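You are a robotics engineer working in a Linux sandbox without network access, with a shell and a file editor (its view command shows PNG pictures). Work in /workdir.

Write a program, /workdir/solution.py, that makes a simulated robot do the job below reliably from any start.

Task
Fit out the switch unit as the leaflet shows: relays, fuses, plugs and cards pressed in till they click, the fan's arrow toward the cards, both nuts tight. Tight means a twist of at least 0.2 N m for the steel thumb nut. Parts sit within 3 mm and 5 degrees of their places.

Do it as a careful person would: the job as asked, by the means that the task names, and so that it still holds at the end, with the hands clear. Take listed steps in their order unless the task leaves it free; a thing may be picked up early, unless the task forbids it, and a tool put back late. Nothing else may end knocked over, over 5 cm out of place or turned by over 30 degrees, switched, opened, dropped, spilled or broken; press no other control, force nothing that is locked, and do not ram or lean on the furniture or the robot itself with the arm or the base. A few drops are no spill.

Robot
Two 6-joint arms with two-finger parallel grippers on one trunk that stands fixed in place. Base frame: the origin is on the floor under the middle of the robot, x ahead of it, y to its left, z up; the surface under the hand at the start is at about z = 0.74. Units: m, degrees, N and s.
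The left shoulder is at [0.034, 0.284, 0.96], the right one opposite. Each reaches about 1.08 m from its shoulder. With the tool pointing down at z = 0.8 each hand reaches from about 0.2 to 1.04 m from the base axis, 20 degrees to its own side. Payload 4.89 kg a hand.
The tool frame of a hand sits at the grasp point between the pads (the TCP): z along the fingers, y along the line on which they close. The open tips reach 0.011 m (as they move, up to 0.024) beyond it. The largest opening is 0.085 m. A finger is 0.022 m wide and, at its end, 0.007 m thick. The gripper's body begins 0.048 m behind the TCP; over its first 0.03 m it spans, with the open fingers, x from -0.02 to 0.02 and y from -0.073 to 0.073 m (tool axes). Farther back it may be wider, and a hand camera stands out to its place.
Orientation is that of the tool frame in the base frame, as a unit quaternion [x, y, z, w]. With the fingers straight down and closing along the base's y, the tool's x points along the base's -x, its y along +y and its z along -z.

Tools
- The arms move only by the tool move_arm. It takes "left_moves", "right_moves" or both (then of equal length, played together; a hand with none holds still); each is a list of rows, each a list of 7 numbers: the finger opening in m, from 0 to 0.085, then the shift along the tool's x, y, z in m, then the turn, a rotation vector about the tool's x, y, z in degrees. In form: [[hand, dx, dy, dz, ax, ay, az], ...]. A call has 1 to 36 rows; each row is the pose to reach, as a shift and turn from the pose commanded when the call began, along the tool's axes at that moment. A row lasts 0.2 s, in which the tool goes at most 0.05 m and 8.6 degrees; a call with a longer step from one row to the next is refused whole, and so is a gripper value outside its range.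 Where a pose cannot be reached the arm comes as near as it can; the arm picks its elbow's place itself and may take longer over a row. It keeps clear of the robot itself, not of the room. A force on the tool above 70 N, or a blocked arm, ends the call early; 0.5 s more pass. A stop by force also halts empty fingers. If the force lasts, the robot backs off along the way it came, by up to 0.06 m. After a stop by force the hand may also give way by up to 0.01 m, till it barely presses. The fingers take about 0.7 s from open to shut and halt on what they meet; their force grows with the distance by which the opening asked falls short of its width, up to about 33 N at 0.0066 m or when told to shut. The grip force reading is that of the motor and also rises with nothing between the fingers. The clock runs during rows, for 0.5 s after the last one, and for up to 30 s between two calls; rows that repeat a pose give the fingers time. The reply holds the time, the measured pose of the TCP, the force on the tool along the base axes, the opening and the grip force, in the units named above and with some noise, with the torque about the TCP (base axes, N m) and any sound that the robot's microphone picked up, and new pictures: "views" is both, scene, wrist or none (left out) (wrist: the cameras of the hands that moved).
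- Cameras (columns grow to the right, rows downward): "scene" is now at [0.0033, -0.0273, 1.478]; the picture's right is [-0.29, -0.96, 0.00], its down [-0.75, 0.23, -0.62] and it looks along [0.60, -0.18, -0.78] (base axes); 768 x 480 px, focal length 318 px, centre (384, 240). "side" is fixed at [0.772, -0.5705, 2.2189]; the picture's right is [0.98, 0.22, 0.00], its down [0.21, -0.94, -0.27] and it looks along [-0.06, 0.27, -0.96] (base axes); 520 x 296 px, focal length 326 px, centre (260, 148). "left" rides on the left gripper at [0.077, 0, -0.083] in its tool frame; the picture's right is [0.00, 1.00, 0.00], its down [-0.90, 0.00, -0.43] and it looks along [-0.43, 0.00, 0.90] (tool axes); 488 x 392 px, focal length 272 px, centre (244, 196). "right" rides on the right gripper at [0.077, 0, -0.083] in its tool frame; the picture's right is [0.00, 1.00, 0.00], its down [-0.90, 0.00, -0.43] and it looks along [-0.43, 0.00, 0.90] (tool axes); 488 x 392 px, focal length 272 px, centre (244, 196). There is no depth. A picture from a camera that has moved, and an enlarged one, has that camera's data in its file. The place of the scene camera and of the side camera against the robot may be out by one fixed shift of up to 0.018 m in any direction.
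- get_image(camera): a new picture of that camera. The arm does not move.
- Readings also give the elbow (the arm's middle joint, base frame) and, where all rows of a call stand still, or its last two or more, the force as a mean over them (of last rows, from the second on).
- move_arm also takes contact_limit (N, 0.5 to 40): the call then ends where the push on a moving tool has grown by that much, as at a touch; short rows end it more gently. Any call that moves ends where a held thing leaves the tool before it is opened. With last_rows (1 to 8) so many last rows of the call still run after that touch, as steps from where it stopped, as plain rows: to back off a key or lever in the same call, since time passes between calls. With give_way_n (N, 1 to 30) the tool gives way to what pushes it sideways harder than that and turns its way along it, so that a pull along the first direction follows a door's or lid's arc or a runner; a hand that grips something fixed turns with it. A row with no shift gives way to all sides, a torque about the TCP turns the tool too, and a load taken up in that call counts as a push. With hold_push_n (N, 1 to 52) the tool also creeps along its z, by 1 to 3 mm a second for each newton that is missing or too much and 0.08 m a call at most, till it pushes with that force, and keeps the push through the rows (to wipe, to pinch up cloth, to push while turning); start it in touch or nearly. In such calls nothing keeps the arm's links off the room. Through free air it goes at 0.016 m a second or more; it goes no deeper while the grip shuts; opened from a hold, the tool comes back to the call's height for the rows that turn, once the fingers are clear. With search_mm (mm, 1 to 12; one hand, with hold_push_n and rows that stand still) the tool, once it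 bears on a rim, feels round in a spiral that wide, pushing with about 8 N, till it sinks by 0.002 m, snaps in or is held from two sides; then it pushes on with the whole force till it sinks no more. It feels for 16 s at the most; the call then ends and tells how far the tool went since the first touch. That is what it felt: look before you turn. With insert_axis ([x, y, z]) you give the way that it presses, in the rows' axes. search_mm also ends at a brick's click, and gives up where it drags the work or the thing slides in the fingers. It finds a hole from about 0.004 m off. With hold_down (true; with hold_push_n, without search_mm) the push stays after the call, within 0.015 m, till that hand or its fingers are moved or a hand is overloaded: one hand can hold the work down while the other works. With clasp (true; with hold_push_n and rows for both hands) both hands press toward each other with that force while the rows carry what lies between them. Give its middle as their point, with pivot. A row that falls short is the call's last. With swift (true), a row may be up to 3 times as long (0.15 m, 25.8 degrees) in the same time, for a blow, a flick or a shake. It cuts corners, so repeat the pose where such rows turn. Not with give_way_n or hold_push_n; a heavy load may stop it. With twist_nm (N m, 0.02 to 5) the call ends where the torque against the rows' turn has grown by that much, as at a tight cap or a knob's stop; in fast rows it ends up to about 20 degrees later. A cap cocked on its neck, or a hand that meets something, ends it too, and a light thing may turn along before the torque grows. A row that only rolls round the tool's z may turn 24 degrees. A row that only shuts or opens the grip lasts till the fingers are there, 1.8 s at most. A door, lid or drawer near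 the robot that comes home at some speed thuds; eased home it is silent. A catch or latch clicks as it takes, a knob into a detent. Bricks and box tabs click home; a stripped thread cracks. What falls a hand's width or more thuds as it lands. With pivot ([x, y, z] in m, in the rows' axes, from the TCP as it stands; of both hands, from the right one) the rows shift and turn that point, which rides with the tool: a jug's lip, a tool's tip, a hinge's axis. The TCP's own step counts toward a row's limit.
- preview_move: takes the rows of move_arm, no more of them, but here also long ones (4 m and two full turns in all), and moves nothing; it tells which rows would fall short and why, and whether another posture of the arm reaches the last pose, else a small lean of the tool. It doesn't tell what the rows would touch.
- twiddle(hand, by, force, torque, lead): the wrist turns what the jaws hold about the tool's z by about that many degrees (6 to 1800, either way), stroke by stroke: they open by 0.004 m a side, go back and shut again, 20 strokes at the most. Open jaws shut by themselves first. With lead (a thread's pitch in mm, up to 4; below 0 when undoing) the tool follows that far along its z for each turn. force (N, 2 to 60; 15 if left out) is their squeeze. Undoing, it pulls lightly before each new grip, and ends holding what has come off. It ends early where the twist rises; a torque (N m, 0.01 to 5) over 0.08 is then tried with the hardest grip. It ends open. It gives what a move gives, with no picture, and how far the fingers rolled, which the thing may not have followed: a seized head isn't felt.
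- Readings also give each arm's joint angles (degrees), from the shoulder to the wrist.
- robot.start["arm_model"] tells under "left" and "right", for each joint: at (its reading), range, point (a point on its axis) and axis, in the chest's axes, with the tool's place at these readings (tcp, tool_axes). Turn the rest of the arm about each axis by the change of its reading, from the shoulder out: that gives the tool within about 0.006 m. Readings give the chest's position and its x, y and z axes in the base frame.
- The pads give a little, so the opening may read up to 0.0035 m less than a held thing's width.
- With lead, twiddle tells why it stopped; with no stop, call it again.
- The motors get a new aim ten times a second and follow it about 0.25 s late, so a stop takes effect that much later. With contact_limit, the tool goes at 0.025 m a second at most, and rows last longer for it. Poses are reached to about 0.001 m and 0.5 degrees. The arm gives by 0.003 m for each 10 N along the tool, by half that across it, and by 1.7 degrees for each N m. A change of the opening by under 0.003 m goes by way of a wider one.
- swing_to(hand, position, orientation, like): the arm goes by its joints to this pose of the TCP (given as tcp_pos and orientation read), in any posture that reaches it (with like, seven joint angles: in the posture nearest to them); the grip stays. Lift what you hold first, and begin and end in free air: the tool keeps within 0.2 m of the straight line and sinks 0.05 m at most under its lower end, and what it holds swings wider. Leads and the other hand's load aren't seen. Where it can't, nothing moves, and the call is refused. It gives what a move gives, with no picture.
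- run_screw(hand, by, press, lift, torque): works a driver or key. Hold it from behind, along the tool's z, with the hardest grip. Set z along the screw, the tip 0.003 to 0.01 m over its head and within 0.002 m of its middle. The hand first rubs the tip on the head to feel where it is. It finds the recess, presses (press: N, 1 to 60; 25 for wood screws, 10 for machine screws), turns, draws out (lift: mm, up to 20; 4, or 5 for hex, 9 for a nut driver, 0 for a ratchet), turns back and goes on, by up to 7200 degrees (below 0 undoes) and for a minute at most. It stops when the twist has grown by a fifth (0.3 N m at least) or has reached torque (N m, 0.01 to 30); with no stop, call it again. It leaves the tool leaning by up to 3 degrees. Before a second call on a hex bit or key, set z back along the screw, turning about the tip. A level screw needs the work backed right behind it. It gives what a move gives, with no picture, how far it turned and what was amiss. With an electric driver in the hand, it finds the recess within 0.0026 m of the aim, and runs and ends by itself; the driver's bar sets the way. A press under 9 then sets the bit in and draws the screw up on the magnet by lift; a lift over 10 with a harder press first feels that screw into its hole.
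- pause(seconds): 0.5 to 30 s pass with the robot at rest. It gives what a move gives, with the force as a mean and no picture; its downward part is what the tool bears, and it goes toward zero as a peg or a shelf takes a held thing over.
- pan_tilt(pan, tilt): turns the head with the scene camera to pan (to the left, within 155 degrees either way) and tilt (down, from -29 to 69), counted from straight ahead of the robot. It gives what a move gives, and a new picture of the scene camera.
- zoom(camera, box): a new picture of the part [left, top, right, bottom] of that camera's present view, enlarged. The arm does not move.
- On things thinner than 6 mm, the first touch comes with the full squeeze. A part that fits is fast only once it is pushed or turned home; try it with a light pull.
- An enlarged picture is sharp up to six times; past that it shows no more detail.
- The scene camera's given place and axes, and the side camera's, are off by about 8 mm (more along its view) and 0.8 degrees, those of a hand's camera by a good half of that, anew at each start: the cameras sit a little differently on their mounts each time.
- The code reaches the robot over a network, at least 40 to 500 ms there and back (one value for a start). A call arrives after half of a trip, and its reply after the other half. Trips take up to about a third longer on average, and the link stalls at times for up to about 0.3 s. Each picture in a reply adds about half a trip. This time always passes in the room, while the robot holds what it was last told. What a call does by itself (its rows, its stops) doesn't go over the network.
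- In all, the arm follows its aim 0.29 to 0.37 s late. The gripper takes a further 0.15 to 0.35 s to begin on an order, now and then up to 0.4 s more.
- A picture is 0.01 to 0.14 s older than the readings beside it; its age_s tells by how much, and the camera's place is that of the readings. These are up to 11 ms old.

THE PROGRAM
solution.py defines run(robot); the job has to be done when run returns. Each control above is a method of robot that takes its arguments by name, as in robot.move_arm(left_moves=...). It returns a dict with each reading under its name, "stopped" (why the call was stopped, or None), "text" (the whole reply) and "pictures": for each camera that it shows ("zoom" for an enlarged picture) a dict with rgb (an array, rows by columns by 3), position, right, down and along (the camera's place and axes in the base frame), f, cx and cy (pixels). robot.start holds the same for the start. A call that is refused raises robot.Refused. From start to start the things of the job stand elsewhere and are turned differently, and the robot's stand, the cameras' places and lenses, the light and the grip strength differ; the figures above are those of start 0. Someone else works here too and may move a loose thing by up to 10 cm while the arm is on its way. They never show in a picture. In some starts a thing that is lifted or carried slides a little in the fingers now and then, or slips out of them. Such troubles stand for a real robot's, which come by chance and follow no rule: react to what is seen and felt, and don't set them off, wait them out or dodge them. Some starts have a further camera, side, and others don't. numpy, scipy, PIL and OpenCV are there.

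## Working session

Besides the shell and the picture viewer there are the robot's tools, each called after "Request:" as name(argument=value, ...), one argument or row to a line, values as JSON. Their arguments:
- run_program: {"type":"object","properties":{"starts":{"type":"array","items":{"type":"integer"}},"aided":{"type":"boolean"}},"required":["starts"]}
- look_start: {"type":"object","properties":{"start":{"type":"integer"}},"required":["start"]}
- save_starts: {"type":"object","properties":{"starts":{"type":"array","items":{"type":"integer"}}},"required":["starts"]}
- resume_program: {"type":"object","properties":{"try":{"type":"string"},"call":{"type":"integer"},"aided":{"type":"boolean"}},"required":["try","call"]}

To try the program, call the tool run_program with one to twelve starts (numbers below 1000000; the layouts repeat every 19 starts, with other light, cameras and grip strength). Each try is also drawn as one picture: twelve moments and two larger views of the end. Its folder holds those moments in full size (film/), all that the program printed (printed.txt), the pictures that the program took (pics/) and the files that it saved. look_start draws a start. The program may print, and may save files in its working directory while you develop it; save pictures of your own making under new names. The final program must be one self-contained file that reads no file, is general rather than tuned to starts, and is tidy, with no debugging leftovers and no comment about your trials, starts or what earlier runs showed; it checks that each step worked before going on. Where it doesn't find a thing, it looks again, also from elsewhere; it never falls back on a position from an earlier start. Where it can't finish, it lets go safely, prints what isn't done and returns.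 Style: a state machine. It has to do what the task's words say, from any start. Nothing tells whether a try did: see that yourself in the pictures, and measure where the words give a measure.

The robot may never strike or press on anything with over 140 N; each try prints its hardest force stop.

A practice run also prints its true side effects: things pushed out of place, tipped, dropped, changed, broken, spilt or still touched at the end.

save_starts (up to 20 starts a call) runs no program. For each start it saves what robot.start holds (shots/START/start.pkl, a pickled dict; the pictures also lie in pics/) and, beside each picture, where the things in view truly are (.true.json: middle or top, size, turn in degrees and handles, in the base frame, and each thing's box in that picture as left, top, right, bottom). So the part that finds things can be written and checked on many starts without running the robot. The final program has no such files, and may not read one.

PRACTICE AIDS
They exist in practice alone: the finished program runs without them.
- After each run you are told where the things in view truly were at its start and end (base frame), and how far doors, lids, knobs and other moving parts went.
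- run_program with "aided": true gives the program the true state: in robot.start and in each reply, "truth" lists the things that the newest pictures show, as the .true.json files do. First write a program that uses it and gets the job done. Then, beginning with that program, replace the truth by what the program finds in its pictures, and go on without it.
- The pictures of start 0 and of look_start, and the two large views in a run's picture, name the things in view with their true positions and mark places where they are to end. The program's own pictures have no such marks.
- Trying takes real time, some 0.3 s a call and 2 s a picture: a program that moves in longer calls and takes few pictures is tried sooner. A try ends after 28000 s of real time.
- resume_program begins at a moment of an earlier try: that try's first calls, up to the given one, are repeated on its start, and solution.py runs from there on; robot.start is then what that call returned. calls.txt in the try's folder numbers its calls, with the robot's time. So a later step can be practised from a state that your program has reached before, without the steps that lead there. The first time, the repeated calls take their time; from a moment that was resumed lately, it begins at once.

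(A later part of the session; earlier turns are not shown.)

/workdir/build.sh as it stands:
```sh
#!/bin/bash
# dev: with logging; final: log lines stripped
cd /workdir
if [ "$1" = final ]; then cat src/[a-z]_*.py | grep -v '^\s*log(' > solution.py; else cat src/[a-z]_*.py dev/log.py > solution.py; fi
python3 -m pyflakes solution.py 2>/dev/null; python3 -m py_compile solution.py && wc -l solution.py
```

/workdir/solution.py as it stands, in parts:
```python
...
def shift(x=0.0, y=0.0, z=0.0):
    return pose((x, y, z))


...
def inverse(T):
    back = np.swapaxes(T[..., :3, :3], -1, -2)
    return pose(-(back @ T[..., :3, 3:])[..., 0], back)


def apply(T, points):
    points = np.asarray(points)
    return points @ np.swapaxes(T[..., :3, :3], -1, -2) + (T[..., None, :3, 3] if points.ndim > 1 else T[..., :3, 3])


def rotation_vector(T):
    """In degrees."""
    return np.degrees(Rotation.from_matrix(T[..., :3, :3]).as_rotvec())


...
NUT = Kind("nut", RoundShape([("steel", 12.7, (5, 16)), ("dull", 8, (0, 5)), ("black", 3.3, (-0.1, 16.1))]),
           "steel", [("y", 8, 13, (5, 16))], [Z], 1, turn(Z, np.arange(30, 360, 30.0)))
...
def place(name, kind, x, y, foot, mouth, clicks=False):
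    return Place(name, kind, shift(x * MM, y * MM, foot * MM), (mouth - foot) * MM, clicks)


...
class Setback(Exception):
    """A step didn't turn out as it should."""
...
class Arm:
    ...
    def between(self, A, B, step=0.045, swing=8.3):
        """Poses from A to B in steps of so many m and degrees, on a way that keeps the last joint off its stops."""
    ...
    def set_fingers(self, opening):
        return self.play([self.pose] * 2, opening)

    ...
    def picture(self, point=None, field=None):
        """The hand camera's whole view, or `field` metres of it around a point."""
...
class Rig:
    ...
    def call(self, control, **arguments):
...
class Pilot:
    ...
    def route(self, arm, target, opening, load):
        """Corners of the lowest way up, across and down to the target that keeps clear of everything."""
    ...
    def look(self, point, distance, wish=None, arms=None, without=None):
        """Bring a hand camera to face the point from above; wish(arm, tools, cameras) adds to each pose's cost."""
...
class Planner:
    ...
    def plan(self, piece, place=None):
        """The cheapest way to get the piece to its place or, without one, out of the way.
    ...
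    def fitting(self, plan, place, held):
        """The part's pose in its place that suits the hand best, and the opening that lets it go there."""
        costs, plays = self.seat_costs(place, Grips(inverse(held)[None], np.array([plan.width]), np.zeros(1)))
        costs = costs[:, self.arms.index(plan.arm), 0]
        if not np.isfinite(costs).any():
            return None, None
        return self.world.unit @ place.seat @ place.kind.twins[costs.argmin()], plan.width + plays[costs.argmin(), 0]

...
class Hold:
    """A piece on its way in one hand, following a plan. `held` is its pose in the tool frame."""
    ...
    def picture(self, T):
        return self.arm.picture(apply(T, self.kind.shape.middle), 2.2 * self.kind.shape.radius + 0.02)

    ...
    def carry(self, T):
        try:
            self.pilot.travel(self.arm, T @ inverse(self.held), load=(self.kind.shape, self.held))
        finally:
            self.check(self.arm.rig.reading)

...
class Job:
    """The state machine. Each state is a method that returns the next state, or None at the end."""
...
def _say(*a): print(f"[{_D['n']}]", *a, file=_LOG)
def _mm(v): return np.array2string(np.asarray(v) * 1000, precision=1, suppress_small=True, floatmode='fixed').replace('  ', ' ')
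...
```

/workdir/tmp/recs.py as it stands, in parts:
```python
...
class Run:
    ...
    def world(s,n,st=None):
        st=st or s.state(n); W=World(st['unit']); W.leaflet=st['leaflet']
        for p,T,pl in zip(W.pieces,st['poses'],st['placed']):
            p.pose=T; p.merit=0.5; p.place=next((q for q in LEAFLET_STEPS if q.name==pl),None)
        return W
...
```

```bash
cd /workdir && sed -n '1,/^def likely_slides/p' src/h_finder.py
```

```text
# ---------------------------------------------------------------- finding the parts

LOOKALIKES = {"green": ("board",), "black": ("dull", "grey", "white", "board"),
              "grey": ("dull", "black", "white", "board", "green"), "white": ("dull", "grey")}
SEARCH_ORDER = ([CARDS[3]], [CARDS[2]], [CARDS[0]], [RACK, KIT_TRAY, FAN], PLUGS, [BAR, RELAYS[1], FUSES[3]],
                [RELAYS[0], FUSES[0]], [FUSES[1]], [FUSES[2]], [CARDS[1]], [FILTER], [NUT])
HEIGHTS = np.array([0.008, 0.022, 0.038, 0.06, 0.084])
CELL = 0.004
FLAT, FREE = np.array([1, 1, 0, 0, 0, 1]), np.ones(6)
RANDOM = np.random.default_rng(0)
NUT_RINGS = np.concatenate([turn(Z, np.arange(count) * 360 / count) @ shift(radius * MM, 0, 16 * MM)
                            for radius, count in ((12.7, 16), (3.3, 8))]).astype(np.float32)
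ANY_WAY_UP = pose(rotation=Rotation.random(1200, RANDOM).as_matrix())

# A kind at a pose: the area (mm²) in the pictures that speaks for it, that area's share of all that
# speaks, and the share of its edges that were found.
Match = collections.namedtuple("Match", "kind pose area purity quality", defaults=[None, None, 0.0, 0.0, 0.0])


class Sight:
    """A view beside what the known things should show in it."""

    def __init__(self, view, world, without=None):
        self.view = view
        depths, self.colours = view.render(world.things(without))
        self.depths = cv2.erode(depths, np.ones((2, 2)))
        self.colours[~world.on_bench(view.on_level(view.coarse, world.level)) & (self.colours == "none")] = "print"
        self._evidence = {}

    def evidence(self, colour):
        """Per pixel, from -1 to 1: against the colour, or for it where nothing known accounts for it."""
        if colour not in self._evidence:
            known = np.isin(self.colours, (colour, "print", "hand", *LOOKALIKES.get(colour, ()))).astype(np.float32)
            known = cv2.resize(cv2.dilate(known, np.ones((3, 3))), tuple(self.view.size.tolist()))
            like = self.view.mask(colour)
            if colour == "green":
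                like = np.maximum(like, self.view.mask("board"))
            against = (1 - like) * (1 - 0.7 * self.view.mask("vivid") * (1 - known))
            if colour == "grey":
                against *= 1 - self.view.mask("dark")
            self._evidence[colour] = np.minimum(like - against, 1 - known).astype(np.float32)
        return self._evidence[colour]

    def shows(self, local):
        """Which points, in rows and in the camera's frame, are in the picture and not hidden."""
        pixels = self.view.pixels(local)
        return self.view.inside(pixels) & (local[..., 2] < sample(self.depths, (pixels - 1) / STRIDE) + 2 * MM)

    def read(self, local, colour):
        """The evidence at rows of points in the camera's frame; none for hidden ones."""
        return sample(self.evidence(colour), self.view.pixels(local)) * self.shows(local)

    def field(self):
        return self.view.edge_field(max(1.0, self.view.f / 300))

    def weigh_rings(self, poses):
        """Steel has no colour to go by: a nut is weighed by how well the rim and the hole of its top lie on edges."""
        relative = (inverse(self.view.pose) @ poses).astype(np.float32)
        local = apply(relative, NUT_RINGS[:, :3, 3])
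        along = self.view.alignment(self.field, local, NUT_RINGS[:, :3, 1] @ relative[:, :3, :3].swapaxes(1, 2))
        areas = 12.0 * self.shows(local) * (local[..., 2] < 0.42)
        return np.array([((along - 0.2) * areas).sum(1) / 0.4, areas.sum(1)])

    def weigh(self, kind, poses):
        """Per pose: the area (mm²) that the evidence is for less that which it is against, and both added."""
        if kind is NUT:
            return self.weigh_rings(poses)
        points, normals, colours, shows = kind.shape.skin
        relative = inverse(self.view.pose) @ poses
        eyes = unit_vector(inverse(relative)[:, :3, 3] - kind.shape.middle)
        areas = (eyes @ normals.T).clip(0) * shows[(eyes @ SIDES.T).argmax(1)]
        local = apply(relative.astype(np.float32), points.astype(np.float32))
        votes = []
        for colour in np.unique(colours):
            vote = self.read(local[:, colours == colour], colour) * areas[:, colours == colour]
            votes.append(vote if colour in (kind.colour, "black") else vote + 1.5 * vote.clip(0))
        votes = np.hstack(votes)
        return np.array([votes.sum(1), np.abs(votes).sum(1)])


def best_views(views, point, radius, things, count=4):
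    """The views that show most of what is within the radius of the point."""
    points = point + radius * SIDES[SIDES[:, 2] > 0.25][::3]
    shares = [(view.inside(view.project(points), 4) & view.unhidden(points, things)).mean() for view in views]
    costs = [length(view.pose[:3, 3] - point) / view.f / (share + 0.01) for view, share in zip(views, shares)]
    return [views[i] for i in np.argsort(costs) if shares[i] > 0.3][:count]


def spots(world, sights, kinds):
    """Middles of the patches in the kinds' colour that nothing known accounts for, the clearest first."""
    tallest = max(apply(kind.rests, kind.shape.points)[..., 2].max() for kind in kinds)
    grids = np.array([plan_grid(world.bench @ shift(z=height), BENCH_X, BENCH_Y, CELL)
                      for height in HEIGHTS[HEIGHTS < tallest + 0.028]], np.float32)
    net, total = np.zeros((2, *grids.shape[:3]))
    for sight in sights:
        votes = sight.read(apply(inverse(sight.view.pose).astype(np.float32), np.vstack(grids)), kinds[0].colour)
        net, total = net + votes.reshape(net.shape), total + np.abs(votes).reshape(net.shape)
    strength = np.where(net > 0.3 * (total + 0.5), net, 0)
    solid = cv2.morphologyEx(strength.any(0).astype(np.uint8), cv2.MORPH_CLOSE, np.ones((3, 3)))
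    solid = cv2.morphologyEx(solid, cv2.MORPH_OPEN, np.ones((2, 2)), anchor=(0, 0))
    _, labels, stats, _ = cv2.connectedComponentsWithStats(solid)
    found = []
    for label in np.flatnonzero(stats[1:, cv2.CC_STAT_AREA] >= 8) + 1:
        weights = strength[:, labels == label].ravel() + 1e-9
        if stats[label, cv2.CC_STAT_AREA] * CELL ** 2 < 12 * max(kind.shape.radius for kind in kinds) ** 2:
            middle = np.average(grids[:, labels == label].reshape(-1, 3), 0, weights)
            found.append((np.sort(weights)[-60:].sum(), middle))
    return [middle for _, middle in sorted(found, key=lambda pair: -pair[0])]


def nut_spots(world, sights):
    """The places on the free bench where a nut would fit the edges best, the clearest first."""
    points = plan_grid(world.bench, BENCH_X, BENCH_Y, 2.5 * MM).reshape(-1, 3)
    points = points[world.on_bench(points)]
    net, total = np.zeros((2, len(points)))
    for sight in sights:
        near = np.flatnonzero(sight.view.inside(sight.view.project(points)) & (length(points - sight.view.pose[:3, 3]) < 0.5))
        for some in np.array_split(near, len(near) // 5000 + 1) if len(near) else ():
            net[some], total[some] = sight.weigh_rings(pose(points[some])) + (net[some], total[some])
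    purity, obstacles, found = net / (total + 150), Obstacles(world.things()), []
    while purity.max() > 0.12 and len(found) < 6:
        point = points[purity.argmax()]
        purity[length(points - point) < 0.015] = 0
        if obstacles.nearest(point + Z * 0.008) > 0.008:
            found.append(point + NUT.heart)
    return found


def climb(kind, sights, poses, spread, freedom, floor):
    """The few best, unlike matches near the poses; `freedom` scales the shifts and turns that are tried."""
    shape = kind.shape

    def weigh(candidates):
        return sum(sight.weigh(kind, candidates) for sight in sights)

    def leaders(candidates, areas, count):
        chosen = []
        for i in np.argsort(-areas)[:20 * count]:
            distance, angle = gap_between(candidates[chosen], (candidates[i] @ kind.twins)[:, None])
            if len(chosen) < count and not np.any((angle < 25) & (distance < shape.radius)):
                chosen.append(i)
        return candidates[chosen]

    areas = weigh(poses)[0]
    for count, scale in zip((24, 16, 10, 6, 4, 3, 3, 3), spread * 0.72 ** np.arange(8)):
        poses = leaders(poses, areas, count)
        size = len(poses), int(sum(freedom) * max(4, 30 / len(poses))), 2, 3
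        steps = RANDOM.normal(size=size) * (RANDOM.random(size) < 0.5) * scale * (np.arange(size[1]) > 0)[:, None, None]
        steps = (steps @ poses[:, None, :3, :3].swapaxes(-1, -2)).reshape(*size[:2], 6) * freedom
        turns = Rotation.from_rotvec(steps[..., 3:].reshape(-1, 3) * 1.2 / shape.radius).as_matrix()
        middles = apply(poses, shape.middle)[:, None]
        trials = pose(middles + steps[..., :3], turns.reshape(steps.shape[:2] + (3, 3))) @ pose(-middles) @ poses[:, None]
        trials[..., 2, 3] += (floor - apply(trials, shape.points)[..., 2].min(-1)).clip(0)
        areas = weigh(trials.reshape(-1, 4, 4))[0].reshape(steps.shape[:2])
        poses, areas = trials[np.arange(len(poses)), areas.argmax(1)], areas.max(1)
    net, total = weigh(poses)
    swollen = poses @ pose(shape.middle, np.eye(3) * 1.5) @ pose(-shape.middle)
    net -= (weigh(swollen)[0] * 1.5 ** 2 - net).clip(0)
    return [Match(kind, T, area, area / (whole + 300)) for T, area, whole in zip(poses, net, total)]


def lying_matches(kind, sights, point, level):
    """Matches of a kind that rests on the bench and is seen at the point."""
    eye = sights[0].view.pose[:3, 3]
    poses = (turn(Z, np.arange(0, 360, 15.0))[:, None] @ kind.rests).reshape(-1, 4, 4)
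    middles = apply(poses, kind.heart) + Z * level
    seen = eye + (point - eye) * ((middles[:, 2] - eye[2]) / (point[2] - eye[2]))[:, None]
    poses = np.concatenate([pose((at - middles) * (1, 1, 0) + Z * level) @ poses for at in (seen, point)])
    return climb(kind, sights, poses, kind.shape.radius / 5, FLAT, level - MM)


def leaning_matches(kind, sights, point, level):
    """Matches of a kind that is at the point, propped up in any way."""
    turns = ANY_WAY_UP[kind.off_rest(ANY_WAY_UP) < 50]
    matches = climb(kind, sights, pose(point) @ turns @ pose(-kind.heart), kind.shape.radius / 5, FREE, level)
    return [match for match in matches if kind.off_rest(match.pose) < 55]


def is_flat(kind, T, level):
    """Does the part rest on the bench in one of its usual ways?"""
    return kind.off_rest(T) < 1 and np.abs(kind.rests[:, 2, 3] + level - T[2, 3]).min() < 0.5 * MM


def sharpen(match, views, world, without=None):
    """The match with its pose refined on the edges."""
    reach = max(3 * MM, match.kind.shape.radius / 12)
    slack = (reach / MM,) * 2 + ((0.01, 0.01, 0.01, 6) if is_flat(match.kind, match.pose, world.level) else (3, 6, 6, 6))
    T, quality = fit_pose(match.kind.shape, views, match.pose, slack, (reach, reach / 2, 1.2 * MM), world.things(without))
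    return match._replace(pose=T, quality=quality)


def sharpest(matches, sights, world, without=None):
    """Of the matches that explain about as much as the best, the one whose edges fit, with its marks in place."""
    matches, views = sorted(matches, key=lambda match: -match.area), [sight.view for sight in sights]
    rivals = [sharpen(match, views, world, without) for match in matches[:4] if match.area > max(0.8 * matches[0].area, 0)]
    best = max(rivals, key=lambda match: match.area * (match.quality + 0.3), default=Match())
    if best.kind is None:
        return best
    guises = best.pose @ best.kind.guises
    truest = sum(sight.weigh(best.kind, guises)[0] for sight in sights).argmax()
    return sharpen(best._replace(pose=guises[truest]), views, world, without) if truest else best


def identify(world, colour, point, views, without=None):
    """The kind and pose that best explain a patch of colour."""
    things = world.things(without)
    kinds = list(dict.fromkeys(p.kind for p in world.pieces if p.kind.colour == colour and p.place is None))
    views = best_views(views, point, 0.7 * min(kind.shape.radius for kind in kinds), things)
    if not views:
        return Match()
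    sights = [Sight(view, world, without) for view in views]
    matches = sorted((match for kind in kinds for match in lying_matches(kind, sights, point, world.level)),
                     key=lambda match: -match.area)
    obstacles, flat = Obstacles(things), matches[0]
    ways = unit_vector(np.array([view.pose[:3, 3] - point for view in views]))
    if angle_of((ways @ ways.T).min()) > 15:
        for kind in list(dict.fromkeys(match.kind for match in matches if match.kind.faces))[:2]:
            if obstacles.nearest(point) < kind.shape.radius + 0.005 or flat.purity < 0.6:
                for match in leaning_matches(kind, sights, point, world.level):
                    propped = obstacles.clearance(kind.shape, match.pose[None], 0.01)[0] < 3 * MM
                    matches.append(match._replace(area=match.area / (1.1 if propped else 1.6)))
    best = sharpest(matches, sights, world, without)
    log(colour, point, best, matches, len(views))
    return best


def merit(match):
    """Above zero for a match that can be believed, about 0.5 for a clear one."""
    return match.purity * match.quality if match.purity > 0.35 and match.quality > 0.28 else 0.0


def locate_rack(world, views):
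    """Find the rack under the cards that stand in it."""
    racked = [piece.pose for piece in world.parts if piece.kind in CARDS and piece.loose and piece.pose[2, 2] > 0.99]
    seen = best_views(views, racked[0][:3, 3] + Z * 0.03, 0.09, world.things()) if racked else []
    if not seen:
        return
    starts = np.array([shift(*T[:2, 3], world.level) @ turn(Z, heading(T)) @ shift(-x * MM)
                       for T in racked for x in RACK_SLOT_X])
    misses = length(apply(starts, np.outer(RACK_SLOT_X, X * MM))[:, :, None] - [T[:3, 3] for T in racked]).min(1).max(1)
    sights = [Sight(view, world) for view in seen]
    fits = [fit_pose(RACK.shape, seen, T, (1, 1, 0.01, 0.01, 0.01, 2), (4 * MM, 2 * MM), world.things())
            for T in starts[misses < misses.min() + 0.006]]
    world.rack.pose = max(fits, key=lambda result: result[1] + 0.5 * purity_at(RACK, result[0], sights))[0]


def standing_filter(slot, views, world, without=None):
    """In the rack the filter can't be told by its colour: find it along a slot by its edges."""
    fits = [fit_pose(FILTER.shape, views, slot @ shift(y=y * MM), (2, 3, 0.2, 0.01, 1, 2), (3 * MM, 1.5 * MM, 1.2 * MM),
                     world.things(without), slot) for y in (-8, -4, 0, 4, 8)]
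    T, quality = max(fits, key=lambda result: result[1])
    return Match(FILTER, T, 1.0, 0.5, quality)


def read_rack(world, views, pieces):
    """Look in the rack's free slots for the cards and the filter, if they are missing or seem to lie about the rack."""
    slots = np.array([world.rack.pose @ shift(x * MM, 0, RACK_FLOOR * MM) for x in RACK_SLOT_X])
    doubtful = [piece for piece in pieces if piece.kind in (*CARDS, FILTER) and (piece.missing or (
        length(piece.middle - world.rack.middle) < 0.16 and length(slots[:, :3, 3] - piece.pose[:3, 3]).min() > 0.012))]
    earlier = [Match(piece.kind, piece.pose, 1.0, piece.merit * 0.6, 1.0) for piece in doubtful]
    for piece in doubtful:
        piece.pose = None
    for piece, best in zip(doubtful, earlier):
        others = [other.pose[:3, 3] for other in world.parts if other.pose is not None] + [np.zeros(3)]
        for slot in slots:
            seen = best_views(views, apply(slot, Z * 0.07), 0.03, world.things())
            if seen and length(others - slot[:3, 3]).min() > 0.015:
                sights = [Sight(view, world) for view in seen]
                match = standing_filter(slot, seen, world) if piece.kind is FILTER else sharpest(
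                    climb(piece.kind, sights, slot @ RACK.twins, 2 * MM, FLAT, world.level), sights, world)
                log('slot', slot[:3, 3], match, [], len(seen))
                best = match if merit(match) > best.purity * best.quality else best
        piece.pose, piece.merit = best.pose, best.purity * best.quality


def discover(world, views):
    """Account for the patches of colour in the views with missing pieces; a clearer match ousts a doubtful one.

    Returns the patches that are left over, each as (the pieces that it might be, its middle).
    """
    leads, sought, rack_read = [], [piece for piece in world.parts if piece.missing], False
    for kinds in SEARCH_ORDER:
        if RACK in kinds and world.rack.missing:
            locate_rack(world, views)
        if kinds[0] not in CARDS and not world.rack.missing and not rack_read:
            read_rack(world, views, sought)
            rack_read = True
        wanted, tried = [piece for piece in world.pieces if piece.missing and piece.kind in kinds], [np.zeros(3)]
        unexplained = []
        while any(piece.missing or piece.merit < 0.2 for piece in wanted) and len(tried) < 10:
            sights = [Sight(view, world) for view in views]
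            found = nut_spots(world, sights) if NUT in kinds else spots(world, sights, [piece.kind for piece in wanted])
            fresh = [point for point in found if length(tried + world.decoys[kinds[0].colour] - point).min() > 0.012]
            if not fresh:
                break
            tried.append(fresh[0])
            match = identify(world, kinds[0].colour, fresh[0], views)
            if not merit(match) and all(length(point - fresh[0]) > 0.05 for point in unexplained):
                unexplained.append(fresh[0])
            for piece in sorted((p for p in wanted if p.kind is match.kind), key=lambda p: p.loose * p.merit)[:1]:
                if merit(match) > piece.loose * piece.merit:
                    piece.pose, piece.merit = match.pose, merit(match)
        leads += [(wanted, point) for point in unexplained[:2]]
    return leads


def purity_at(kind, T, sights):
    """From -1 to 1: how clearly the colours in the sights speak against the part at this pose, or for it."""
    net, total = sum((sight.weigh(kind, T[None])[:, 0] for sight in sights), np.zeros(2))
    return net / (total + 30)


def shown(world, piece, views):
    """False if the views speak against the piece being where it is thought to be."""
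    seen = best_views(views, piece.heart, 0.5 * piece.kind.shape.radius, world.things(piece))
    purity = purity_at(piece.kind, piece.pose, [Sight(view, world, piece) for view in seen])
    log("  shown", piece.kind.name, len(seen), round(purity, 2))
    return purity > -0.1


def forget_absent(world, views):
    """Count as missing the loose pieces that the views don't show where they were."""
    for piece in [piece for piece in world.pieces if piece.loose]:
        racked = piece.kind is FILTER and piece.pose[2, 2] > 0.99
        if world.rack.missing if racked else not shown(world, piece, views):
            piece.lose(piece.heart)


# ---------------------------------------------------------------- finding a part between the pads

def slides_near(count, spread):
    """Random slides in the plane of the pads, spread by so many mm across, degrees, and mm along."""
    steps = RANDOM.normal(size=(count, 3)) * (RANDOM.random((count, 3)) < 0.7) * spread
    return pose(steps * (MM, 0, MM)) @ turn(Y, steps[:, 1])


def likely_slides(kind, sight, edges, pads, expected, down):
```

```bash
cd /workdir && head -3 runs/018_start68/log.txt | cut -c1-200; grep -n "nut" runs/018_start68/log.txt | head -12 | cut -c1-150; cat tmp/n4.py | head -30
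```

```text
[22] SURVEY None None t=41.2 cpu=11 mem=146
[57] unit [654.7 -1.1 770.2] -90.04 missing []
[57] INSPECT relay K1 orange relay t=84.6 cpu=40 mem=353
178:[403]   shown nut 0 0.0
179:[403]   shown nut 0 0.0
287:[625] INSPECT left nut nut t=1073.5 cpu=100 mem=444
288:[629]   seen nut p0.34 q0.65 off 0 at [212.0 -78.0 10.6] 
289:[629] INSPECT left nut nut t=1078.0 cpu=100 mem=444
290:[633]     found steel [390.4 248.9 10.6] nut p0.78 q0.70
291:[633]   seen nut p0.78 q0.70 off 0 at [390.5 249.9 10.6] 
292:[633]   plan nut 2.8 right lean 0 w 26+16 skew 160 REGRIP
296:[645] INSPECT left nut nut t=1109.8 cpu=102 mem=444
297:[649]   seen nut p0.46 q0.43 off 0 at [ -9.9 -220.1  10.6] 
298:[649]   plan nut 0.8 left lean 0 w 26+16 skew 160 
308:[673] TIGHTEN left nut nut t=1164.2 cpu=104 mem=444
__name__='x'
exec(open('/workdir/tmp/n1.py').read())
for run,W,views,truth in surveys(sys.argv[1:]):
    t=time.process_time()
    leads=discover(W,views); t1=time.process_time()
    bad=[]
    for p in W.pieces:
        if p.missing: bad.append('MISS '+p.kind.name); continue
        if p.kind is NUT: continue
        ts=[t for t in truth if all(w in t['name'] for w in p.kind.name.split())]
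        if ts:
            d=min(length(p.middle-t['centre']) for t in ts)
            if d>0.006: bad.append(f'{p.kind.name} {d*1000:.0f}mm m{p.merit:.2f}')
    for p in W.parts:
        if p.loose and p.kind in CARDS and (p.pose[2,2]<0.99 or W.rack.missing or length((p.middle-W.rack.middle)[:2])>0.08): bad.append('ODD '+p.kind.name)
    print(run[:3],run[9:],' '.join(f"{p.merit:.2f}" for p in W.parts if p.kind in PLUGS),bad,[ps[0].kind.colour for ps,q in leads if any(p.missing for p in ps)],round(t1-t),flush=True)
```

```bash
cd /workdir && for x in "58 783 812" "67 608 640" "70 678 722"; do set -- $x; echo "== $1"; awk -F'[][]' -v a=$2 -v b=$3 '$2>=a && $2<=b' runs/018_start$1/log.txt | grep -v "shown\|twiddled" | cut -c1-150; done; grep -c "nut has slipped" runs/01[0-7]*/log.txt | grep -v ":0"
```

```text
== 58
[783]   seen nut p0.56 q0.60 off 0 at [ 304.9 -167.1  10.6] 
[783]   plan nut 0.5 left lean 0 w 26+16 skew 160 
[785]   hover q0.60 p0.52 d[ 0.0 0.4 -0.0]
[789]   gripped w 26.1 F[0.1, 0.0, 0.5] held-plan [-0.4 0.0 -0.4]
[791]   measure q0.59 [0.2 0.0 0.2][ 0.0 0.5 -0.0] now 
[792]   ! move_arm heard: thud; stopped in row 14 (left hand): the held thing left the tool; the commanded pose is now the measured one
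[792] SETBACK the nut has slipped out
[792] RECOVER right nut nut t=1448.2 cpu=117 mem=442
[793] SEARCH right nut nut t=1449.7 cpu=117 mem=442
[797] INSPECT right nut nut t=1452.8 cpu=118 mem=442
[801]   seen nut p0.55 q0.52 off 0 at [ 265.9 -134.2  10.6] 
[801]   plan nut 0.5 left lean 0 w 26+16 skew 0 
[803]   hover q0.60 p1.13 d[-0.2 -0.0 -0.0]
[807]   gripped w 26.7 F[-0.5, 0.1, -0.2] held-plan [0.7 0.0 0.8]
[809]   measure q0.63 [-0.3 -0.0 0.1][ 0.0 -0.2 0.0] now 
[811]   measure q0.59 [-0.0 -0.1 0.1][-0.0 0.3 -0.0] now 
== 67
[611]   seen nut p0.62 q0.55 off 0 at [230.9 -35.2 10.6] 
[611]   plan nut 2.8 left lean 0 w 26+16 skew 120 
[614]   hover q0.61 p1.06 d[-0.5 0.1 -0.0]
[618]   gripped w 26.4 F[-1.2, 0.1, 0.1] held-plan [-0.8 0.0 -0.5]
[619] SETBACK the nut has slipped out
[619] RECOVER left nut nut t=1052.9 cpu=102 mem=451
[620]   ! move_arm stopped in row 1 (left hand): the held thing left the tool; the commanded pose is now the measured one
[620] INSPECT left nut nut t=1053.7 cpu=102 mem=451
[624]   seen nut p0.69 q0.62 off 0 at [ 322.2 -207.5  10.6] 
[624]   plan nut 1.3 left lean 0 w 26+16 skew 160 
[626]   hover q0.62 p1.08 d[ 0.4 0.2 -0.0]
[630]   gripped w 26.8 F[-1.3, 0.4, 3.2] held-plan [0.2 0.0 0.1]
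[632]   measure q0.64 [ 0.4 -0.1 0.3][-0.0 0.4 0.0] now 
[635]   measure q0.55 [-0.1 -0.0 0.1][-0.0 -0.2 0.0] now 
[639]   lined up [-0.0 -0.5 11.5][ -0.2 -0.2 150.3] F[0.1, -0.2, 0.3] w 26.8 t=1085.5
[640]   lowered [-0.4 -0.2 6.9][ -0.2 -0.2 150.3] F[-0.1, 0.4, -0.2] w 26.8 t=1087.3
== 70
[679]   seen nut p0.49 q0.60 off 0 at [ 144.9 -179.1  10.6] 
[679]   plan nut 0.8 left lean 0 w 26+16 skew 160 
[681]   hover q0.61 p0.79 d[-0.0 0.4 -0.0]
[685]   gripped w 26.9 F[-0.2, -0.2, -0.1] held-plan [ 1.2 0.0 -0.0]
[687]   measure q0.60 [ 0.2 -0.2 0.1][0.0 0.0 0.0] now 
[688]   ! move_arm stopped in row 8 (left hand): the held thing left the tool; the commanded pose is now the measured one
[688] SETBACK the nut has slipped out
[688] RECOVER left nut nut t=1429.8 cpu=112 mem=435
[689] INSPECT left nut nut t=1431.7 cpu=112 mem=435
[694]   seen nut p0.47 q0.53 off 0 at [ 413.5 -104.8  10.6] 
[694]   plan nut 2.8 right lean 0 w 26+16 skew 160 REGRIP
[696]   hover q0.63 p0.42 d[-0.4 0.9 -0.0]
[700]   gripped w 25.8 F[0.4, -0.4, 0.0] held-plan [ 0.1 0.0 -0.4]
[702]   measure q0.62 [-0.1 0.2 0.1][ 0.0 -0.4 -0.0] now 
[706] INSPECT left nut nut t=1470.4 cpu=114 mem=435
[710]   seen nut p0.46 q0.52 off 0 at [ -8.6 -220.8  10.6] 
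[710]   plan nut 0.7 left lean 0 w 26+16 skew 0 
[713]   hover q0.63 p1.09 d[-0.4 -0.4 -0.0]
[717]   gripped w 26.8 F[0.0, 0.4, 0.8] held-plan [-0.4 0.0 -0.5]
[719]   measure q0.63 [ 0.1 -0.3 0.2][-0.0 -0.2 -0.0] now 
[721]   measure q0.57 [-0.2 0.0 0.1][-0.0 -0.0 -0.0] now 
```

```bash
cd /workdir && cat src/j_planner.py; sed -n '/^class Shape/,/^class Obstacles/p' src/a_geometry.py
```

```text
# ---------------------------------------------------------------- choosing a grip

STEEPEST = 61
HOVER = 0.05
REGRIP_COST = 2.0

# Ways to hold a kind: the tool's poses in the part's frame, the widths between the pads, how poor each hold is.
Grips = collections.namedtuple("Grips", "poses widths flaws")
# What to do with a piece: the tool's pose as it grips, the piece's pose in the hand then, the widths of
# piece and opening, and how it is to rest on the bench afterwards (None: it goes to its place).
Plan = collections.namedtuple("Plan", "cost piece arm tool held width opening rest", defaults=[None] * 6)


@functools.lru_cache(maxsize=None)
def grips_of(kind):
    rows = []
    for axis, lo, hi in kind.faces[:3]:
        width, middle, sides = (hi - lo)[axis], (lo + hi) / 2, np.delete(hi - lo, axis)
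        face = np.insert(plan_grid(np.eye(4), (-0.475, 0.5), (-0.475, 0.5), 0.05).reshape(-1, 3)[:, :2] * sides, axis, 0, 1)
        across = pose(middle, np.roll(np.eye(3), axis - 1, 0))
        for frame in across @ turn(Y, np.arange(0, 360, 15.0)):
            x, _, z = (face @ frame[:3, :3]).T
            depths = z.max() + 2 * MM - np.cumsum(np.linspace(1, 4, 14)) * max(0.7 * MM, np.ptp(z) / 45)
            for aside, depth in itertools.product(np.array([0, -4, 4, -8, 8, -11, 11]) * MM, depths):
                covered = (np.abs(x - aside) < 0.011) & (z < depth) & (z > depth - 0.034)
                area = covered.mean() * sides.prod() / MM ** 2
                if area > 20:
                    off = face[covered].mean(0) * (1, 1, 0.25)
                    flaw = 60 / area + length(off) / 0.005 + abs(aside) / 0.03
                    tool = frame @ shift(aside, 0, depth - tip_reach(width))
                    rows += [(T, width, flaw) for T in (tool, tool @ turn(Z, 180))]
    grips = Grips(*map(np.array, zip(*rows)))
    keep = grips.flaws < 3.5
    for width in np.unique(grips.widths):
        some = grips.widths == width
        keep[some] &= Obstacles([(kind.shape, np.eye(4))]).clearance(gripper(width + 4 * MM), grips.poses[some], 0.002) > MM
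    return Grips(*(column[keep] for column in grips))


def steady_rests(kind, level):
    return (shift(z=level) @ kind.rests[:kind.steady, None] @ kind.twins[:4]).reshape(-1, 4, 4)


def way_out(tools):
    """The steepest direction in which open fingers leave what they held."""
    closing = tools[..., :3, 1]
    return unit_vector(Z - closing * closing[..., 2:])


def headroom(tools, width):
    """The height of the hand's lowest point."""
    corners = gripper(width).points
    return (tools[..., 2, :3] @ corners.T).min(-1) + tools[..., 2, 3]


def tight_cost(gap):
    """The cost of passing something at this gap."""
    return np.where(gap > 0.3 * MM, 5 * ramp(gap, 6 * MM, 0) ** 2, np.inf)


class Planner:
    """Finds the hand and the grip that take a piece to its place, or to a better rest on the bench."""

    def __init__(self, pilot):
        self.pilot, self.world, self.arms = pilot, pilot.world, pilot.rig.arms
        self.failures = []

    def open_costs(self, grips, T):
        """Per grip: its cost for a part at this pose, with nothing near but the bench."""
        tools = T @ grips.poses
        low = np.zeros(len(tools))
        for width in np.unique(grips.widths):
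            low[grips.widths == width] = headroom(tools[grips.widths == width], width) - self.world.level
        usable = (lean(tools) < STEEPEST) & (low > 1.2 * MM) & (np.abs(tools[:, 2, 1]) < 0.8)
        return np.where(usable, (lean(tools) / 50) ** 2 + ramp(low, 3 * MM, MM) + 3 * np.abs(tools[:, 2, 1]), np.inf)

    def costs_at(self, grips, T, costs, obstacles, plays):
        """Add what is near and each arm's reach to the costs; also gives the best of the plays (m) for each grip."""
        tools = T @ grips.poses
        reach = np.array([self.reach_costs(arm, tools, obstacles, np.isfinite(costs)) for arm in self.arms])
        crowding, leaflet = np.full((len(plays), len(tools)), np.inf), Obstacles([self.world.stand])
        for height in (0.06, 0.11, 0.16):
            some = np.flatnonzero(np.isfinite(reach).any(0))
            reach[:, some] += tight_cost(leaflet.clearance(gripper(WIDE), shift(z=height) @ tools[some], 0.012) / 2)
        for width, (row, play) in itertools.product(np.unique(grips.widths), enumerate(plays)):
            some = np.flatnonzero(np.isfinite(reach).any(0) & (grips.widths == width) & (width + play < WIDE))
            gaps = np.full(len(some), 6 * MM)
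            for opening, away in ((width, 0), (width + play, 0), (width + play, 0.015), (width + play, 0.04)):
                poses = pose(way_out(tools[some]) * away) @ tools[some]
                gaps = np.minimum(gaps, obstacles.clearance(gripper(opening), poses, 6 * MM))
                some, gaps = some[gaps > 0], gaps[gaps > 0]
            crowding[row, some] = tight_cost(gaps) + 0.5 * (max(plays) - play) / np.ptp(plays)
        return costs + reach + crowding.min(0), np.array(plays)[crowding.argmin(0)]

    def reach_costs(self, arm, tools, obstacles, wanted):
        costs, tools = np.full(len(tools), np.inf), tools[wanted]
        reserve = np.minimum(arm.reserve(tools), arm.reserve(shift(z=0.08) @ tools))
        wrist = obstacles.nearest(arm.wrist_points(tools)).min(-1) - WRIST_RADIUS
        cost = 2 * ramp(reserve, 0.05, 0) + (arm.roll(tools) / 200) ** 2 + 0.5 * ramp(tools[:, 1, 3] * arm.side, 0, -0.3)
        for other, failed in self.failures:
            distance, angle = np.minimum(gap_between(tools, failed), gap_between(tools, failed @ turn(Z, 180)))
            cost = cost + (3 if other is arm else 2) * (distance < 0.04) * ramp(angle, 45, 15)
        costs[wanted] = np.where((reserve > 0) & (wrist > 0.004), cost, np.inf)
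        return costs

    def seat_costs(self, place, grips):
        """Per twin pose, arm and grip: the cost of fitting the part. Also the plays that let it go."""
        rows = []
        for seat in self.world.unit @ place.seat @ place.kind.twins[:4]:
            leans = lean(seat @ grips.poses)
            limit = STEEPEST if place.clicks else 31 if place.kind is not NUT else 8
            swings = np.abs(grips.poses[:, 0, 1]) * (place.kind in CARDS)
            costs = np.where(leans < limit, (leans / 28) ** 2 + 3 * swings, np.inf)
            rows.append(self.costs_at(grips, seat, costs, self.world.obstacles(), (3 * MM, 7 * MM)))
        return np.array([row[0] for row in rows]), np.array([row[1] for row in rows])

    def rest_costs(self, kind, seating):
        """Per steady rest and grip: the cost of putting the part down so, and of all that then follows."""
        grips = grips_of(kind)
        rests = steady_rests(kind, self.world.level)
        lying = np.array([self.open_costs(grips, T) for T in rests])
        onward = np.full(lying.shape, np.inf)
        for _ in range(3):
            rest_of_way = (grips.flaws + lying + np.minimum(seating, onward.min(0))).min(1)
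            onward = lying + REGRIP_COST + rest_of_way[:, None]
        return rests, onward

    def plan(self, piece, place=None):
        """The cheapest way to get the piece to its place or, without one, out of the way.

        In a tight spot the fingers may come at it askew, and turn it as they close.
        """
        grips, obstacles = grips_of(piece.kind), self.world.obstacles(piece, 5 * MM)
        seating = self.seat_costs(place, grips)[0].min(0) if place else np.zeros((2, 1))
        rests, onward = self.rest_costs(piece.kind, seating.min(0))
        best, heart = Plan(np.inf, piece), piece.heart
        for angle in range(0, 180, 20) if piece.kind is NUT else (0, 15, -15, 30, -30, 42, -42):
            skew = 0 if piece.kind is NUT else angle
            if skew and (best.cost < onward.min() + 3 + abs(skew) / 10 or piece.kind is BAR):
                break
            T = pose(heart) @ turn(Z, angle) @ pose(-heart) @ piece.pose
            after = np.minimum(seating + (0 if place and not skew else np.inf), onward.min(0))
            costs = grips.flaws + self.open_costs(grips, T) + np.where(np.isfinite(after).any(0), 0, np.inf)
            swept = 0.022 * np.sin(np.radians(abs(skew))) + 0.028 * (np.cos(np.radians(skew)) - 1)
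            costs, plays = self.costs_at(grips, T, costs, obstacles, swept + np.array([5, 9, 16]) * MM)
            costs = costs + after + abs(skew) / 12 + [[0.2 * (arm is not self.pilot.active)] for arm in self.arms]
            side, i = np.unravel_index(costs.argmin(), costs.shape)
            if costs[side, i] < best.cost:
                rest = None if after[side, i] < onward[:, i].min() else rests[onward[:, i].argmin()]
                best = Plan(costs[side, i], piece, self.arms[side], T @ grips.poses[i], inverse(grips.poses[i]),
                            grips.widths[i], grips.widths[i] + plays[i], rest)
        return best

    def plan_among(self, piece, place):
        """The plan for the piece or, if that is much easier, for a neighbour that is in its way."""
        best = self.plan(piece, place)
        cost = best.cost
        for other in [other for other in self.world.parts if other.loose and other is not piece]:
            gap = Obstacles([(other.kind.shape, other.pose)]).nearest(piece.heart)
            if cost > 11 and gap < piece.kind.shape.radius + 0.03:
                kept, other.pose = other.pose, None
                freed = self.plan(piece, place).cost
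                other.pose = kept
                aside = self.plan(other) if freed < cost - 2 else Plan(np.inf, other)
                if freed + aside.cost / 3 < cost:
                    best, cost = aside, freed + aside.cost / 3
        return best

    def fitting(self, plan, place, held):
        """The part's pose in its place that suits the hand best, and the opening that lets it go there."""
        costs, plays = self.seat_costs(place, Grips(inverse(held)[None], np.array([plan.width]), np.zeros(1)))
        costs = costs[:, self.arms.index(plan.arm), 0]
        if not np.isfinite(costs).any():
            return None, None
        return self.world.unit @ place.seat @ place.kind.twins[costs.argmin()], plan.width + plays[costs.argmin(), 0]

    def resting(self, plan, held):
        """The part's planned rest on the bench, or the handiest; tipped from that as far as the hand needs."""
        kind, level = plan.piece.kind, self.world.level
        rests = steady_rests(kind, level) if plan.rest is None else [plan.rest]
        tool = min(rests @ inverse(held), key=lean)
        for share in np.linspace(0, 1, 16):
            T = nudge([0, 0, 0, *np.radians(share * rotation_vector(levelled(-tool[:3, 2])))]) @ tool
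            lowest = apply(T @ held, kind.shape.points)[:, 2].min()
            if lean(T) < STEEPEST + 2 and headroom(T, plan.width) > lowest - MM:
                break
        x, y, _ = apply(T @ held, kind.shape.middle)
        return shift(-x, -y, level - min(lowest, headroom(T, plan.width))) @ T @ held

    def free_spot(self, plan, held, place):
        """Where on the bench to put the part down, with room all round and in reach of both hands."""
        world, kind, arm = self.world, plan.piece.kind, plan.arm
        obstacles, wanted = world.obstacles(sunk=0.5), np.array([0.48, 0.3 * world.unit[1, 3], world.level])
        rest = self.resting(plan, held)
        points = plan_grid(world.bench, (-0.4, 0.45), (-0.34, -0.1), 0.03).reshape(-1, 3)
        free = obstacles.nearest(points) - kind.shape.radius
        costs = 6 * ramp(free, 0.09, 0.01) + length(points - wanted) / 0.15
        points, costs = points[np.argsort(costs)[:12]], np.sort(costs)[:12]
        spots = (pose(points * (1, 1, 0))[:, None] @ turn(Z, np.arange(0, 360, 30.0)) @ rest).reshape(-1, 4, 4)
        tools = spots @ inverse(held)
        costs = np.repeat(costs, 12) + arm.effort(arm.pose, tools) / 10
        costs = self.costs_at(Grips(tools, np.full(len(tools), plan.width), None), np.eye(4), costs, obstacles, (0.01, 0.016))[0]
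        costs = costs[self.arms.index(arm)] + tight_cost(obstacles.clearance(kind.shape, spots, 6 * MM))
        if place is not None:
            grips = grips_of(kind)
            seating = self.seat_costs(place, grips)[0].min(0)
            then = grips.flaws + self.open_costs(grips, rest) + seating
            for side, i in [np.unravel_index(then.argmin(), then.shape)] * int(np.isfinite(then).any()):
                tools = spots @ grips.poses[i]
                costs += np.minimum(self.reach_costs(self.arms[side], tools, obstacles, np.isfinite(costs))
                                    + tight_cost(obstacles.clearance(gripper(0.05), tools, 0.02) - 0.014), 6)
        if not np.isfinite(costs).any():
            raise Setback("no free spot on the bench")
        return spots[costs.argmin()]

    def pressing(self, piece):
        """The hand, and its pose, whose shut fingertips rest best on top of a fitted part."""
        starts = np.array([(0, 0, 0.2), (0, 4 * MM, 0.2)])
        tops = starts - [Z * piece.kind.shape.cast(start, -Z[None])[0] for start in starts]
        turns = np.concatenate([turn(Z, np.arange(0, 360, 90.0)) @ turn(axis, tilt) @ DOWN
                                for axis, tilt in ((X, 0), (X, 15), (X, -15), (Y, 15), (Y, -15))])
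        poses = (pose(tops)[:, None] @ turns @ shift(z=-tip_reach(0))).reshape(-1, 4, 4)
        costs = self.costs_at(Grips(poses, np.zeros(len(poses)), None), shift(z=4 * MM) @ piece.pose,
                              lean(poses) / 10, self.world.obstacles(), (0, MM))[0]
        costs = costs + [[arm is not self.pilot.active] for arm in self.arms]
        if not np.isfinite(costs).any():
            raise Setback("no way to press the part")
        side, i = np.unravel_index(costs.argmin(), costs.shape)
        return self.arms[side], piece.pose @ poses[i]
class Shape:
    """Coloured boxes, each (colour, x range, y range, z range) in mm; edges and faces are sampled at spacing and grain."""

    def __init__(self, boxes, spacing=1.5, grain=None):
        self.colours = np.array([box[0] for box in boxes] + ["none"])
        self.lo, self.hi = np.array([spans(box[1:]) for box in boxes]).transpose(1, 0, 2)
        self.corners = self.lo[:, None] + CORNERS * (self.hi - self.lo)[:, None]
        self.points = self.corners.reshape(-1, 3)
        self.middle = (self.lo.min(0) + self.hi.max(0)) / 2
        self.radius = length(self.points - self.middle).max()
        self.spacing, self.grain = spacing * MM, grain * MM if grain else self.radius / 6

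    def edges(self):
        """Points along all edges, with their directions."""
        points, tangents = [], []
        for lo, hi, corners in zip(self.lo, self.hi, self.corners):
            for axis, direction in enumerate(np.eye(3)):
                count = min(int((hi - lo)[axis] / self.spacing + 1e-6), 30)
                steps = (np.arange(count) + 0.5) / max(count, 1) * (hi - lo)[axis]
                for corner in corners[CORNERS[:, axis] == 0]:
                    points.append(corner + steps[:, None] * direction)
                    tangents.append(np.tile(direction, (count, 1)))
        return np.vstack(points), np.vstack(tangents)

    def patches(self):
        """Small patches that tile all boxes: rows of middle, outward normal times area, and box."""
        for box, (lo, hi) in enumerate(zip(self.lo, self.hi)):
            counts = np.ceil((hi - lo) / self.grain).astype(int)
            ticks = [a + (np.arange(n) + 0.5) / n * (b - a) for a, b, n in zip(lo, hi, counts)]
            for axis, (end, sign) in itertools.product(range(3), ((lo, -1), (hi, 1))):
                area = np.delete((hi - lo) / counts, axis).prod()
                for point in itertools.product(*ticks[:axis], [end[axis]], *ticks[axis + 1:]):
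                    yield (*point, *np.eye(3)[axis] * sign * area, box)

    def skin(self):
        """The patches with a clear colour: middles, normals times area (mm²), colours, and which show from each side."""
        rows = np.array(list(self.patches()))
        points, normals, colours = rows[:, :3], rows[:, 3:6] / MM ** 2, self.colours[rows[:, 6].astype(int)]
        outside = points + unit_vector(normals) * 0.05 * MM
        shows = np.array([self.cast(eye, outside - eye)[0] > 1 for eye in self.middle + SIDES])
        keep = shows.any(0) & ~np.isin(colours, ("dull", "board"))
        shows |= SIDES @ normals.T < 0
        return points[keep], normals[keep], colours[keep], shows[:, keep]

    def crossings(self, origin, rays, grow):
        """Where each ray enters and leaves each box's slab along each axis."""
        scale = (1 / np.where(np.abs(rays) < 1e-9, 1e-9, rays)).astype(np.float32).T[:, :, None]
        a = (self.lo - grow - origin).astype(np.float32).T[:, None] * scale
        b = (self.hi + grow - origin).astype(np.float32).T[:, None] * scale
        return np.minimum(a, b), np.maximum(a, b)

    def cast(self, origin, rays, grow=0.0):
        """Per ray: the multiple of it at which a box is met, that box (-1: none) and the face's axis."""
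        enter, leave = self.crossings(origin, rays, grow)
        near = enter.max(0)
        near[(near > leave.min(0)) | (near < 0)] = np.inf
        box, index = near.argmin(1), np.arange(len(rays))
        depth = near[index, box]
        return depth, np.where(np.isfinite(depth), box, -1), enter[:, index, box].argmax(0)


class RoundShape(Shape):
    """Coloured cylinders about the z axis, each (colour, radius, z range) in mm."""

    def __init__(self, cylinders):
        super().__init__([(colour, radius, radius, heights) for colour, radius, heights in cylinders])

    def edges(self):
        ring = turn(Z, np.arange(0, 360, 10.0))
        points = [ring[:, :3, 0] * hi[0] + Z * z for lo, hi in zip(self.lo, self.hi) for z in (lo[2], hi[2])]
        return np.vstack(points), np.tile(ring[:, :3, 1], (len(points), 1))

    def patches(self):
        for box, (lo, hi) in enumerate(zip(self.lo, self.hi)):
            r, tall, arc = hi[0], hi[2] - lo[2], 2 * np.pi / 18
            for out in turn(Z, np.arange(0, 360, 20.0))[:, :3, 0]:
                for share in (1 / 6, 1 / 2, 5 / 6):
                    yield (*out * r + Z * (lo[2] + share * tall), *out * r * arc * tall / 3, box)
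                    for end, sign in ((lo, -1), (hi, 1)):
                        yield (*out * r * share + Z * end[2], *Z * sign * r * share * arc * r / 3, box)

    def crossings(self, origin, rays, grow):
        enter, leave = super().crossings(origin, rays, grow)
        square = (rays[:, :2] ** 2).sum(1)[:, None] + 1e-12
        nearest = -(rays[:, :2] @ origin[:2])[:, None] / square
        rest = nearest ** 2 - (origin[:2] @ origin[:2] - (self.hi[:, 0] + grow) ** 2) / square
        half = np.where(rest > 0, np.sqrt(np.abs(rest)), -1.0)
        enter[:2], leave[:2] = nearest - half, nearest + half
        return enter, leave


class Obstacles:
```

```bash
cd /workdir && cat dev/skip3.py; ls dev; sed -n '1,/^class Shape/p' src/a_geometry.py | grep -n "^def \|^[A-Z_, ]* = " ; sed -n '/^class Obstacles/,$p' src/a_geometry.py
```

```text
_run2 = run
def run(robot):
    undone = Job.undone
    Job.undone = lambda self: [p for p in undone(self) if p.name in [LEAFLET_STEPS[i].name for i in _ONLY]]
    Job.review = Job.finish
    _run2(robot)
dry.py
e1.py
e2.py
e3.py
e4.py
e5.py
e6.py
e7.py
e8.py
lib0.py
log.py
rec.py
s1.py
s2.py
skip.py
skip2.py
skip3.py
start4.py
18:MM = 0.001
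19:X, Y, Z = np.eye(3)
24:def pose(position=(0, 0, 0), rotation=np.eye(3)):
25:    T = np.zeros(np.broadcast_shapes(np.shape(position)[:-1], np.shape(rotation)[:-2]) + (4, 4))
30:def shift(x=0.0, y=0.0, z=0.0):
34:def turn(axis, degrees):
38:def nudge(six):
43:def inverse(T):
48:def apply(T, points):
53:def rotation_vector(T):
58:def length(v):
62:def unit_vector(v):
66:def angle_of(cosine):
70:def gap_between(A, B):
75:def lean(T):
80:def heading(T):
85:def levelled(up):
91:def wrap(degrees):
95:def ramp(value, start, end):
99:def around(middle, half):
103:def spans(ranges):
110:CORNERS = np.array(list(itertools.product((0, 1), repeat=3)))
111:SIDES = unit_vector(np.array([v for v in itertools.product(range(-3, 4), repeat=3) if max(np.abs(v)) == 3], float))
class Obstacles:
    """The boxes of several things, each (shape, pose), in one frame."""

    def __init__(self, things):
        self.centres = np.vstack([apply(T, (shape.lo + shape.hi) / 2) for shape, T in things])
        self.halves = np.vstack([(shape.hi - shape.lo) / 2 for shape, _ in things])
        self.axes = np.vstack([np.tile(T[:3, :3], (len(shape.lo), 1, 1)) for shape, T in things])

    def distances(self, points):
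        """From each point to each box."""
        flat = self.axes.transpose(1, 0, 2).reshape(3, -1)
        local = (points @ flat).reshape(points.shape[:-1] + self.centres.shape) - np.einsum("mji,mj->mi", self.axes, self.centres)
        return length(np.maximum(np.abs(local) - self.halves, 0))

    def nearest(self, points):
        """From each point to the nearest box."""
        batches = np.array_split(np.reshape(points, (-1, 3)), np.size(points) // 6000 + 1)
        return np.concatenate([self.distances(batch).min(1) for batch in batches]).reshape(np.shape(points)[:-1])

    def clearance(self, shape, poses, enough):
        """The least gap, up to `enough`, that the shape leaves at each pose (by separating axes)."""
        gaps = np.full(len(poses), float(enough))
        centres, halves = (shape.lo + shape.hi) / 2, (shape.hi - shape.lo) / 2
        for first in range(0, len(poses), 200):
            which, box = np.nonzero(self.distances(apply(poses[first:first + 200], shape.middle)) < shape.radius + enough)
            which += first
            back = poses[which, :3, :3].transpose(0, 2, 1)
            axes, offset = back @ self.axes[box], (back @ (self.centres[box] - poses[which, :3, 3])[..., None])[..., 0]
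            extent = (np.abs(axes) @ self.halves[box][..., None])[..., 0]
            rough = functools.reduce(np.maximum, (np.abs(offset[:, i, None] - centres[:, i]) - halves[:, i]
                                                  - extent[:, i, None] for i in range(3)))
            pair, own = np.nonzero(rough < enough)
            axes, offset = axes[pair], offset[pair] - centres[own]
            theirs = axes.transpose(0, 2, 1)
            tests = unit_vector(np.concatenate([theirs] + [np.cross(e, theirs) + 1e-6 for e in np.eye(3)], 1))
            fine = (np.abs(tests @ offset[..., None]) - np.abs(tests) @ halves[own][..., None]
                    - np.abs(tests @ axes) @ self.halves[box[pair]][..., None])[..., 0].max(1)
            np.minimum.at(gaps, which[pair], np.maximum(rough[pair, own], fine))
        return gaps
```

```bash
cd /workdir && cat > dev/drop.py <<'E'

# dev only: let go of parts in mid-carry, to practise recovery
_rng = np.random.default_rng(_SEED); _dropped = collections.Counter(); _carry = Hold.carry
def _carry2(self, T):
    if self.plan.rest is None and any(w in self.kind.name for w in _KINDS) and _dropped[self.piece] < _TIMES and _rng.random() < _CHANCE:
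        arm = self.arm; corners = self.pilot.route(arm, T @ inverse(self.held), arm.width, (self.kind.shape, self.held))
        way = [arm.pose]
        for c in corners: way += arm.between(way[-1], c) + [c]
        way = way[1:]
        if len(way) > 5:
            k = int(_rng.integers(0, min(len(way), 34) - 3)); way = way[:k + 3]
            steps = inverse(arm.pose) @ np.array(way)
            rows = np.column_stack([np.where(np.arange(len(way)) < k, 0, self.plan.width + 0.006), steps[:, :3, 3], rotation_vector(steps)])
            _dropped[self.piece] += 1
            arm.rig.call('move_arm', **{arm.name + '_moves': rows.tolist()})
            _say('DROPPED', self.kind.name, _mm(apply(inverse(self.world.bench), apply(self.pose, self.kind.heart))))
            arm.set_fingers(0)
            raise Setback(f"the {self.kind.name} has slipped out")
    _carry(self, T)
Hold.carry = _carry2
E
./build.sh && echo "_ONLY=[18,19,20]; _KINDS=['nut']; _TIMES=4; _CHANCE=1; _SEED=1; SEARCHES=SEARCHES[:1]*3; MOST_SETBACKS=7" >> solution.py && cat dev/skip3.py dev/drop.py >> solution.py && cat >> solution.py <<'E'
_rec=Job.recover
def _rec2(self):
    r=_rec(self)
    p=self.piece.last_seen
    if p is not None and self.piece.missing:
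        self.pilot.look(p,0.25).picture()
    return r
Job.recover=_rec2
def _ins(self):
    self.hold.carry(shift(z=0.03)@self.planner.fitting(self.hold.plan,self.place,self.hold.held)[0]); raise Setback('enough')
_ins0=Job.insert
Job.insert=lambda self: _ins(self) if self.place.kind is NUT else _ins0(self)
E
grep -h "left the tool" runs/01[5-8]*/log.txt | cut -c1-90 | head -40
```

```text
2374 solution.py
[403]   ! move_arm heard: thud; stopped in row 12 (left hand): the held thing left the too
[113]   ! move_arm heard: thud; stopped in row 12 (left hand): the held thing left the too
[260]   ! move_arm stopped in row 8 (left hand): the held thing left the tool; the command
[458]   ! move_arm stopped in row 3 (left hand): the held thing left the tool; the command
[500]   ! move_arm stopped in row 3 (left hand): the held thing left the tool; the command
[161]   ! move_arm heard: thud; stopped in row 10 (left hand): the held thing left the too
[385]   ! move_arm heard: thud; stopped in row 11 (right hand): the held thing left the to
[379]   ! move_arm stopped in row 23 (left hand): the held thing left the tool; the comman
[792]   ! move_arm heard: thud; stopped in row 14 (left hand): the held thing left the too
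[381]   ! move_arm heard: thud; stopped in row 12 (left hand): the held thing left the too
[620]   ! move_arm stopped in row 1 (left hand): the held thing left the tool; the command
[394]   ! move_arm heard: thud; stopped in row 11 (left hand): the held thing left the too
[428]   ! move_arm heard: thud; stopped in row 29 (left hand): the held thing left the too
[688]   ! move_arm stopped in row 8 (left hand): the held thing left the tool; the command
[206]   ! move_arm stopped in row 3 (left hand): the held thing left the tool; the command
```

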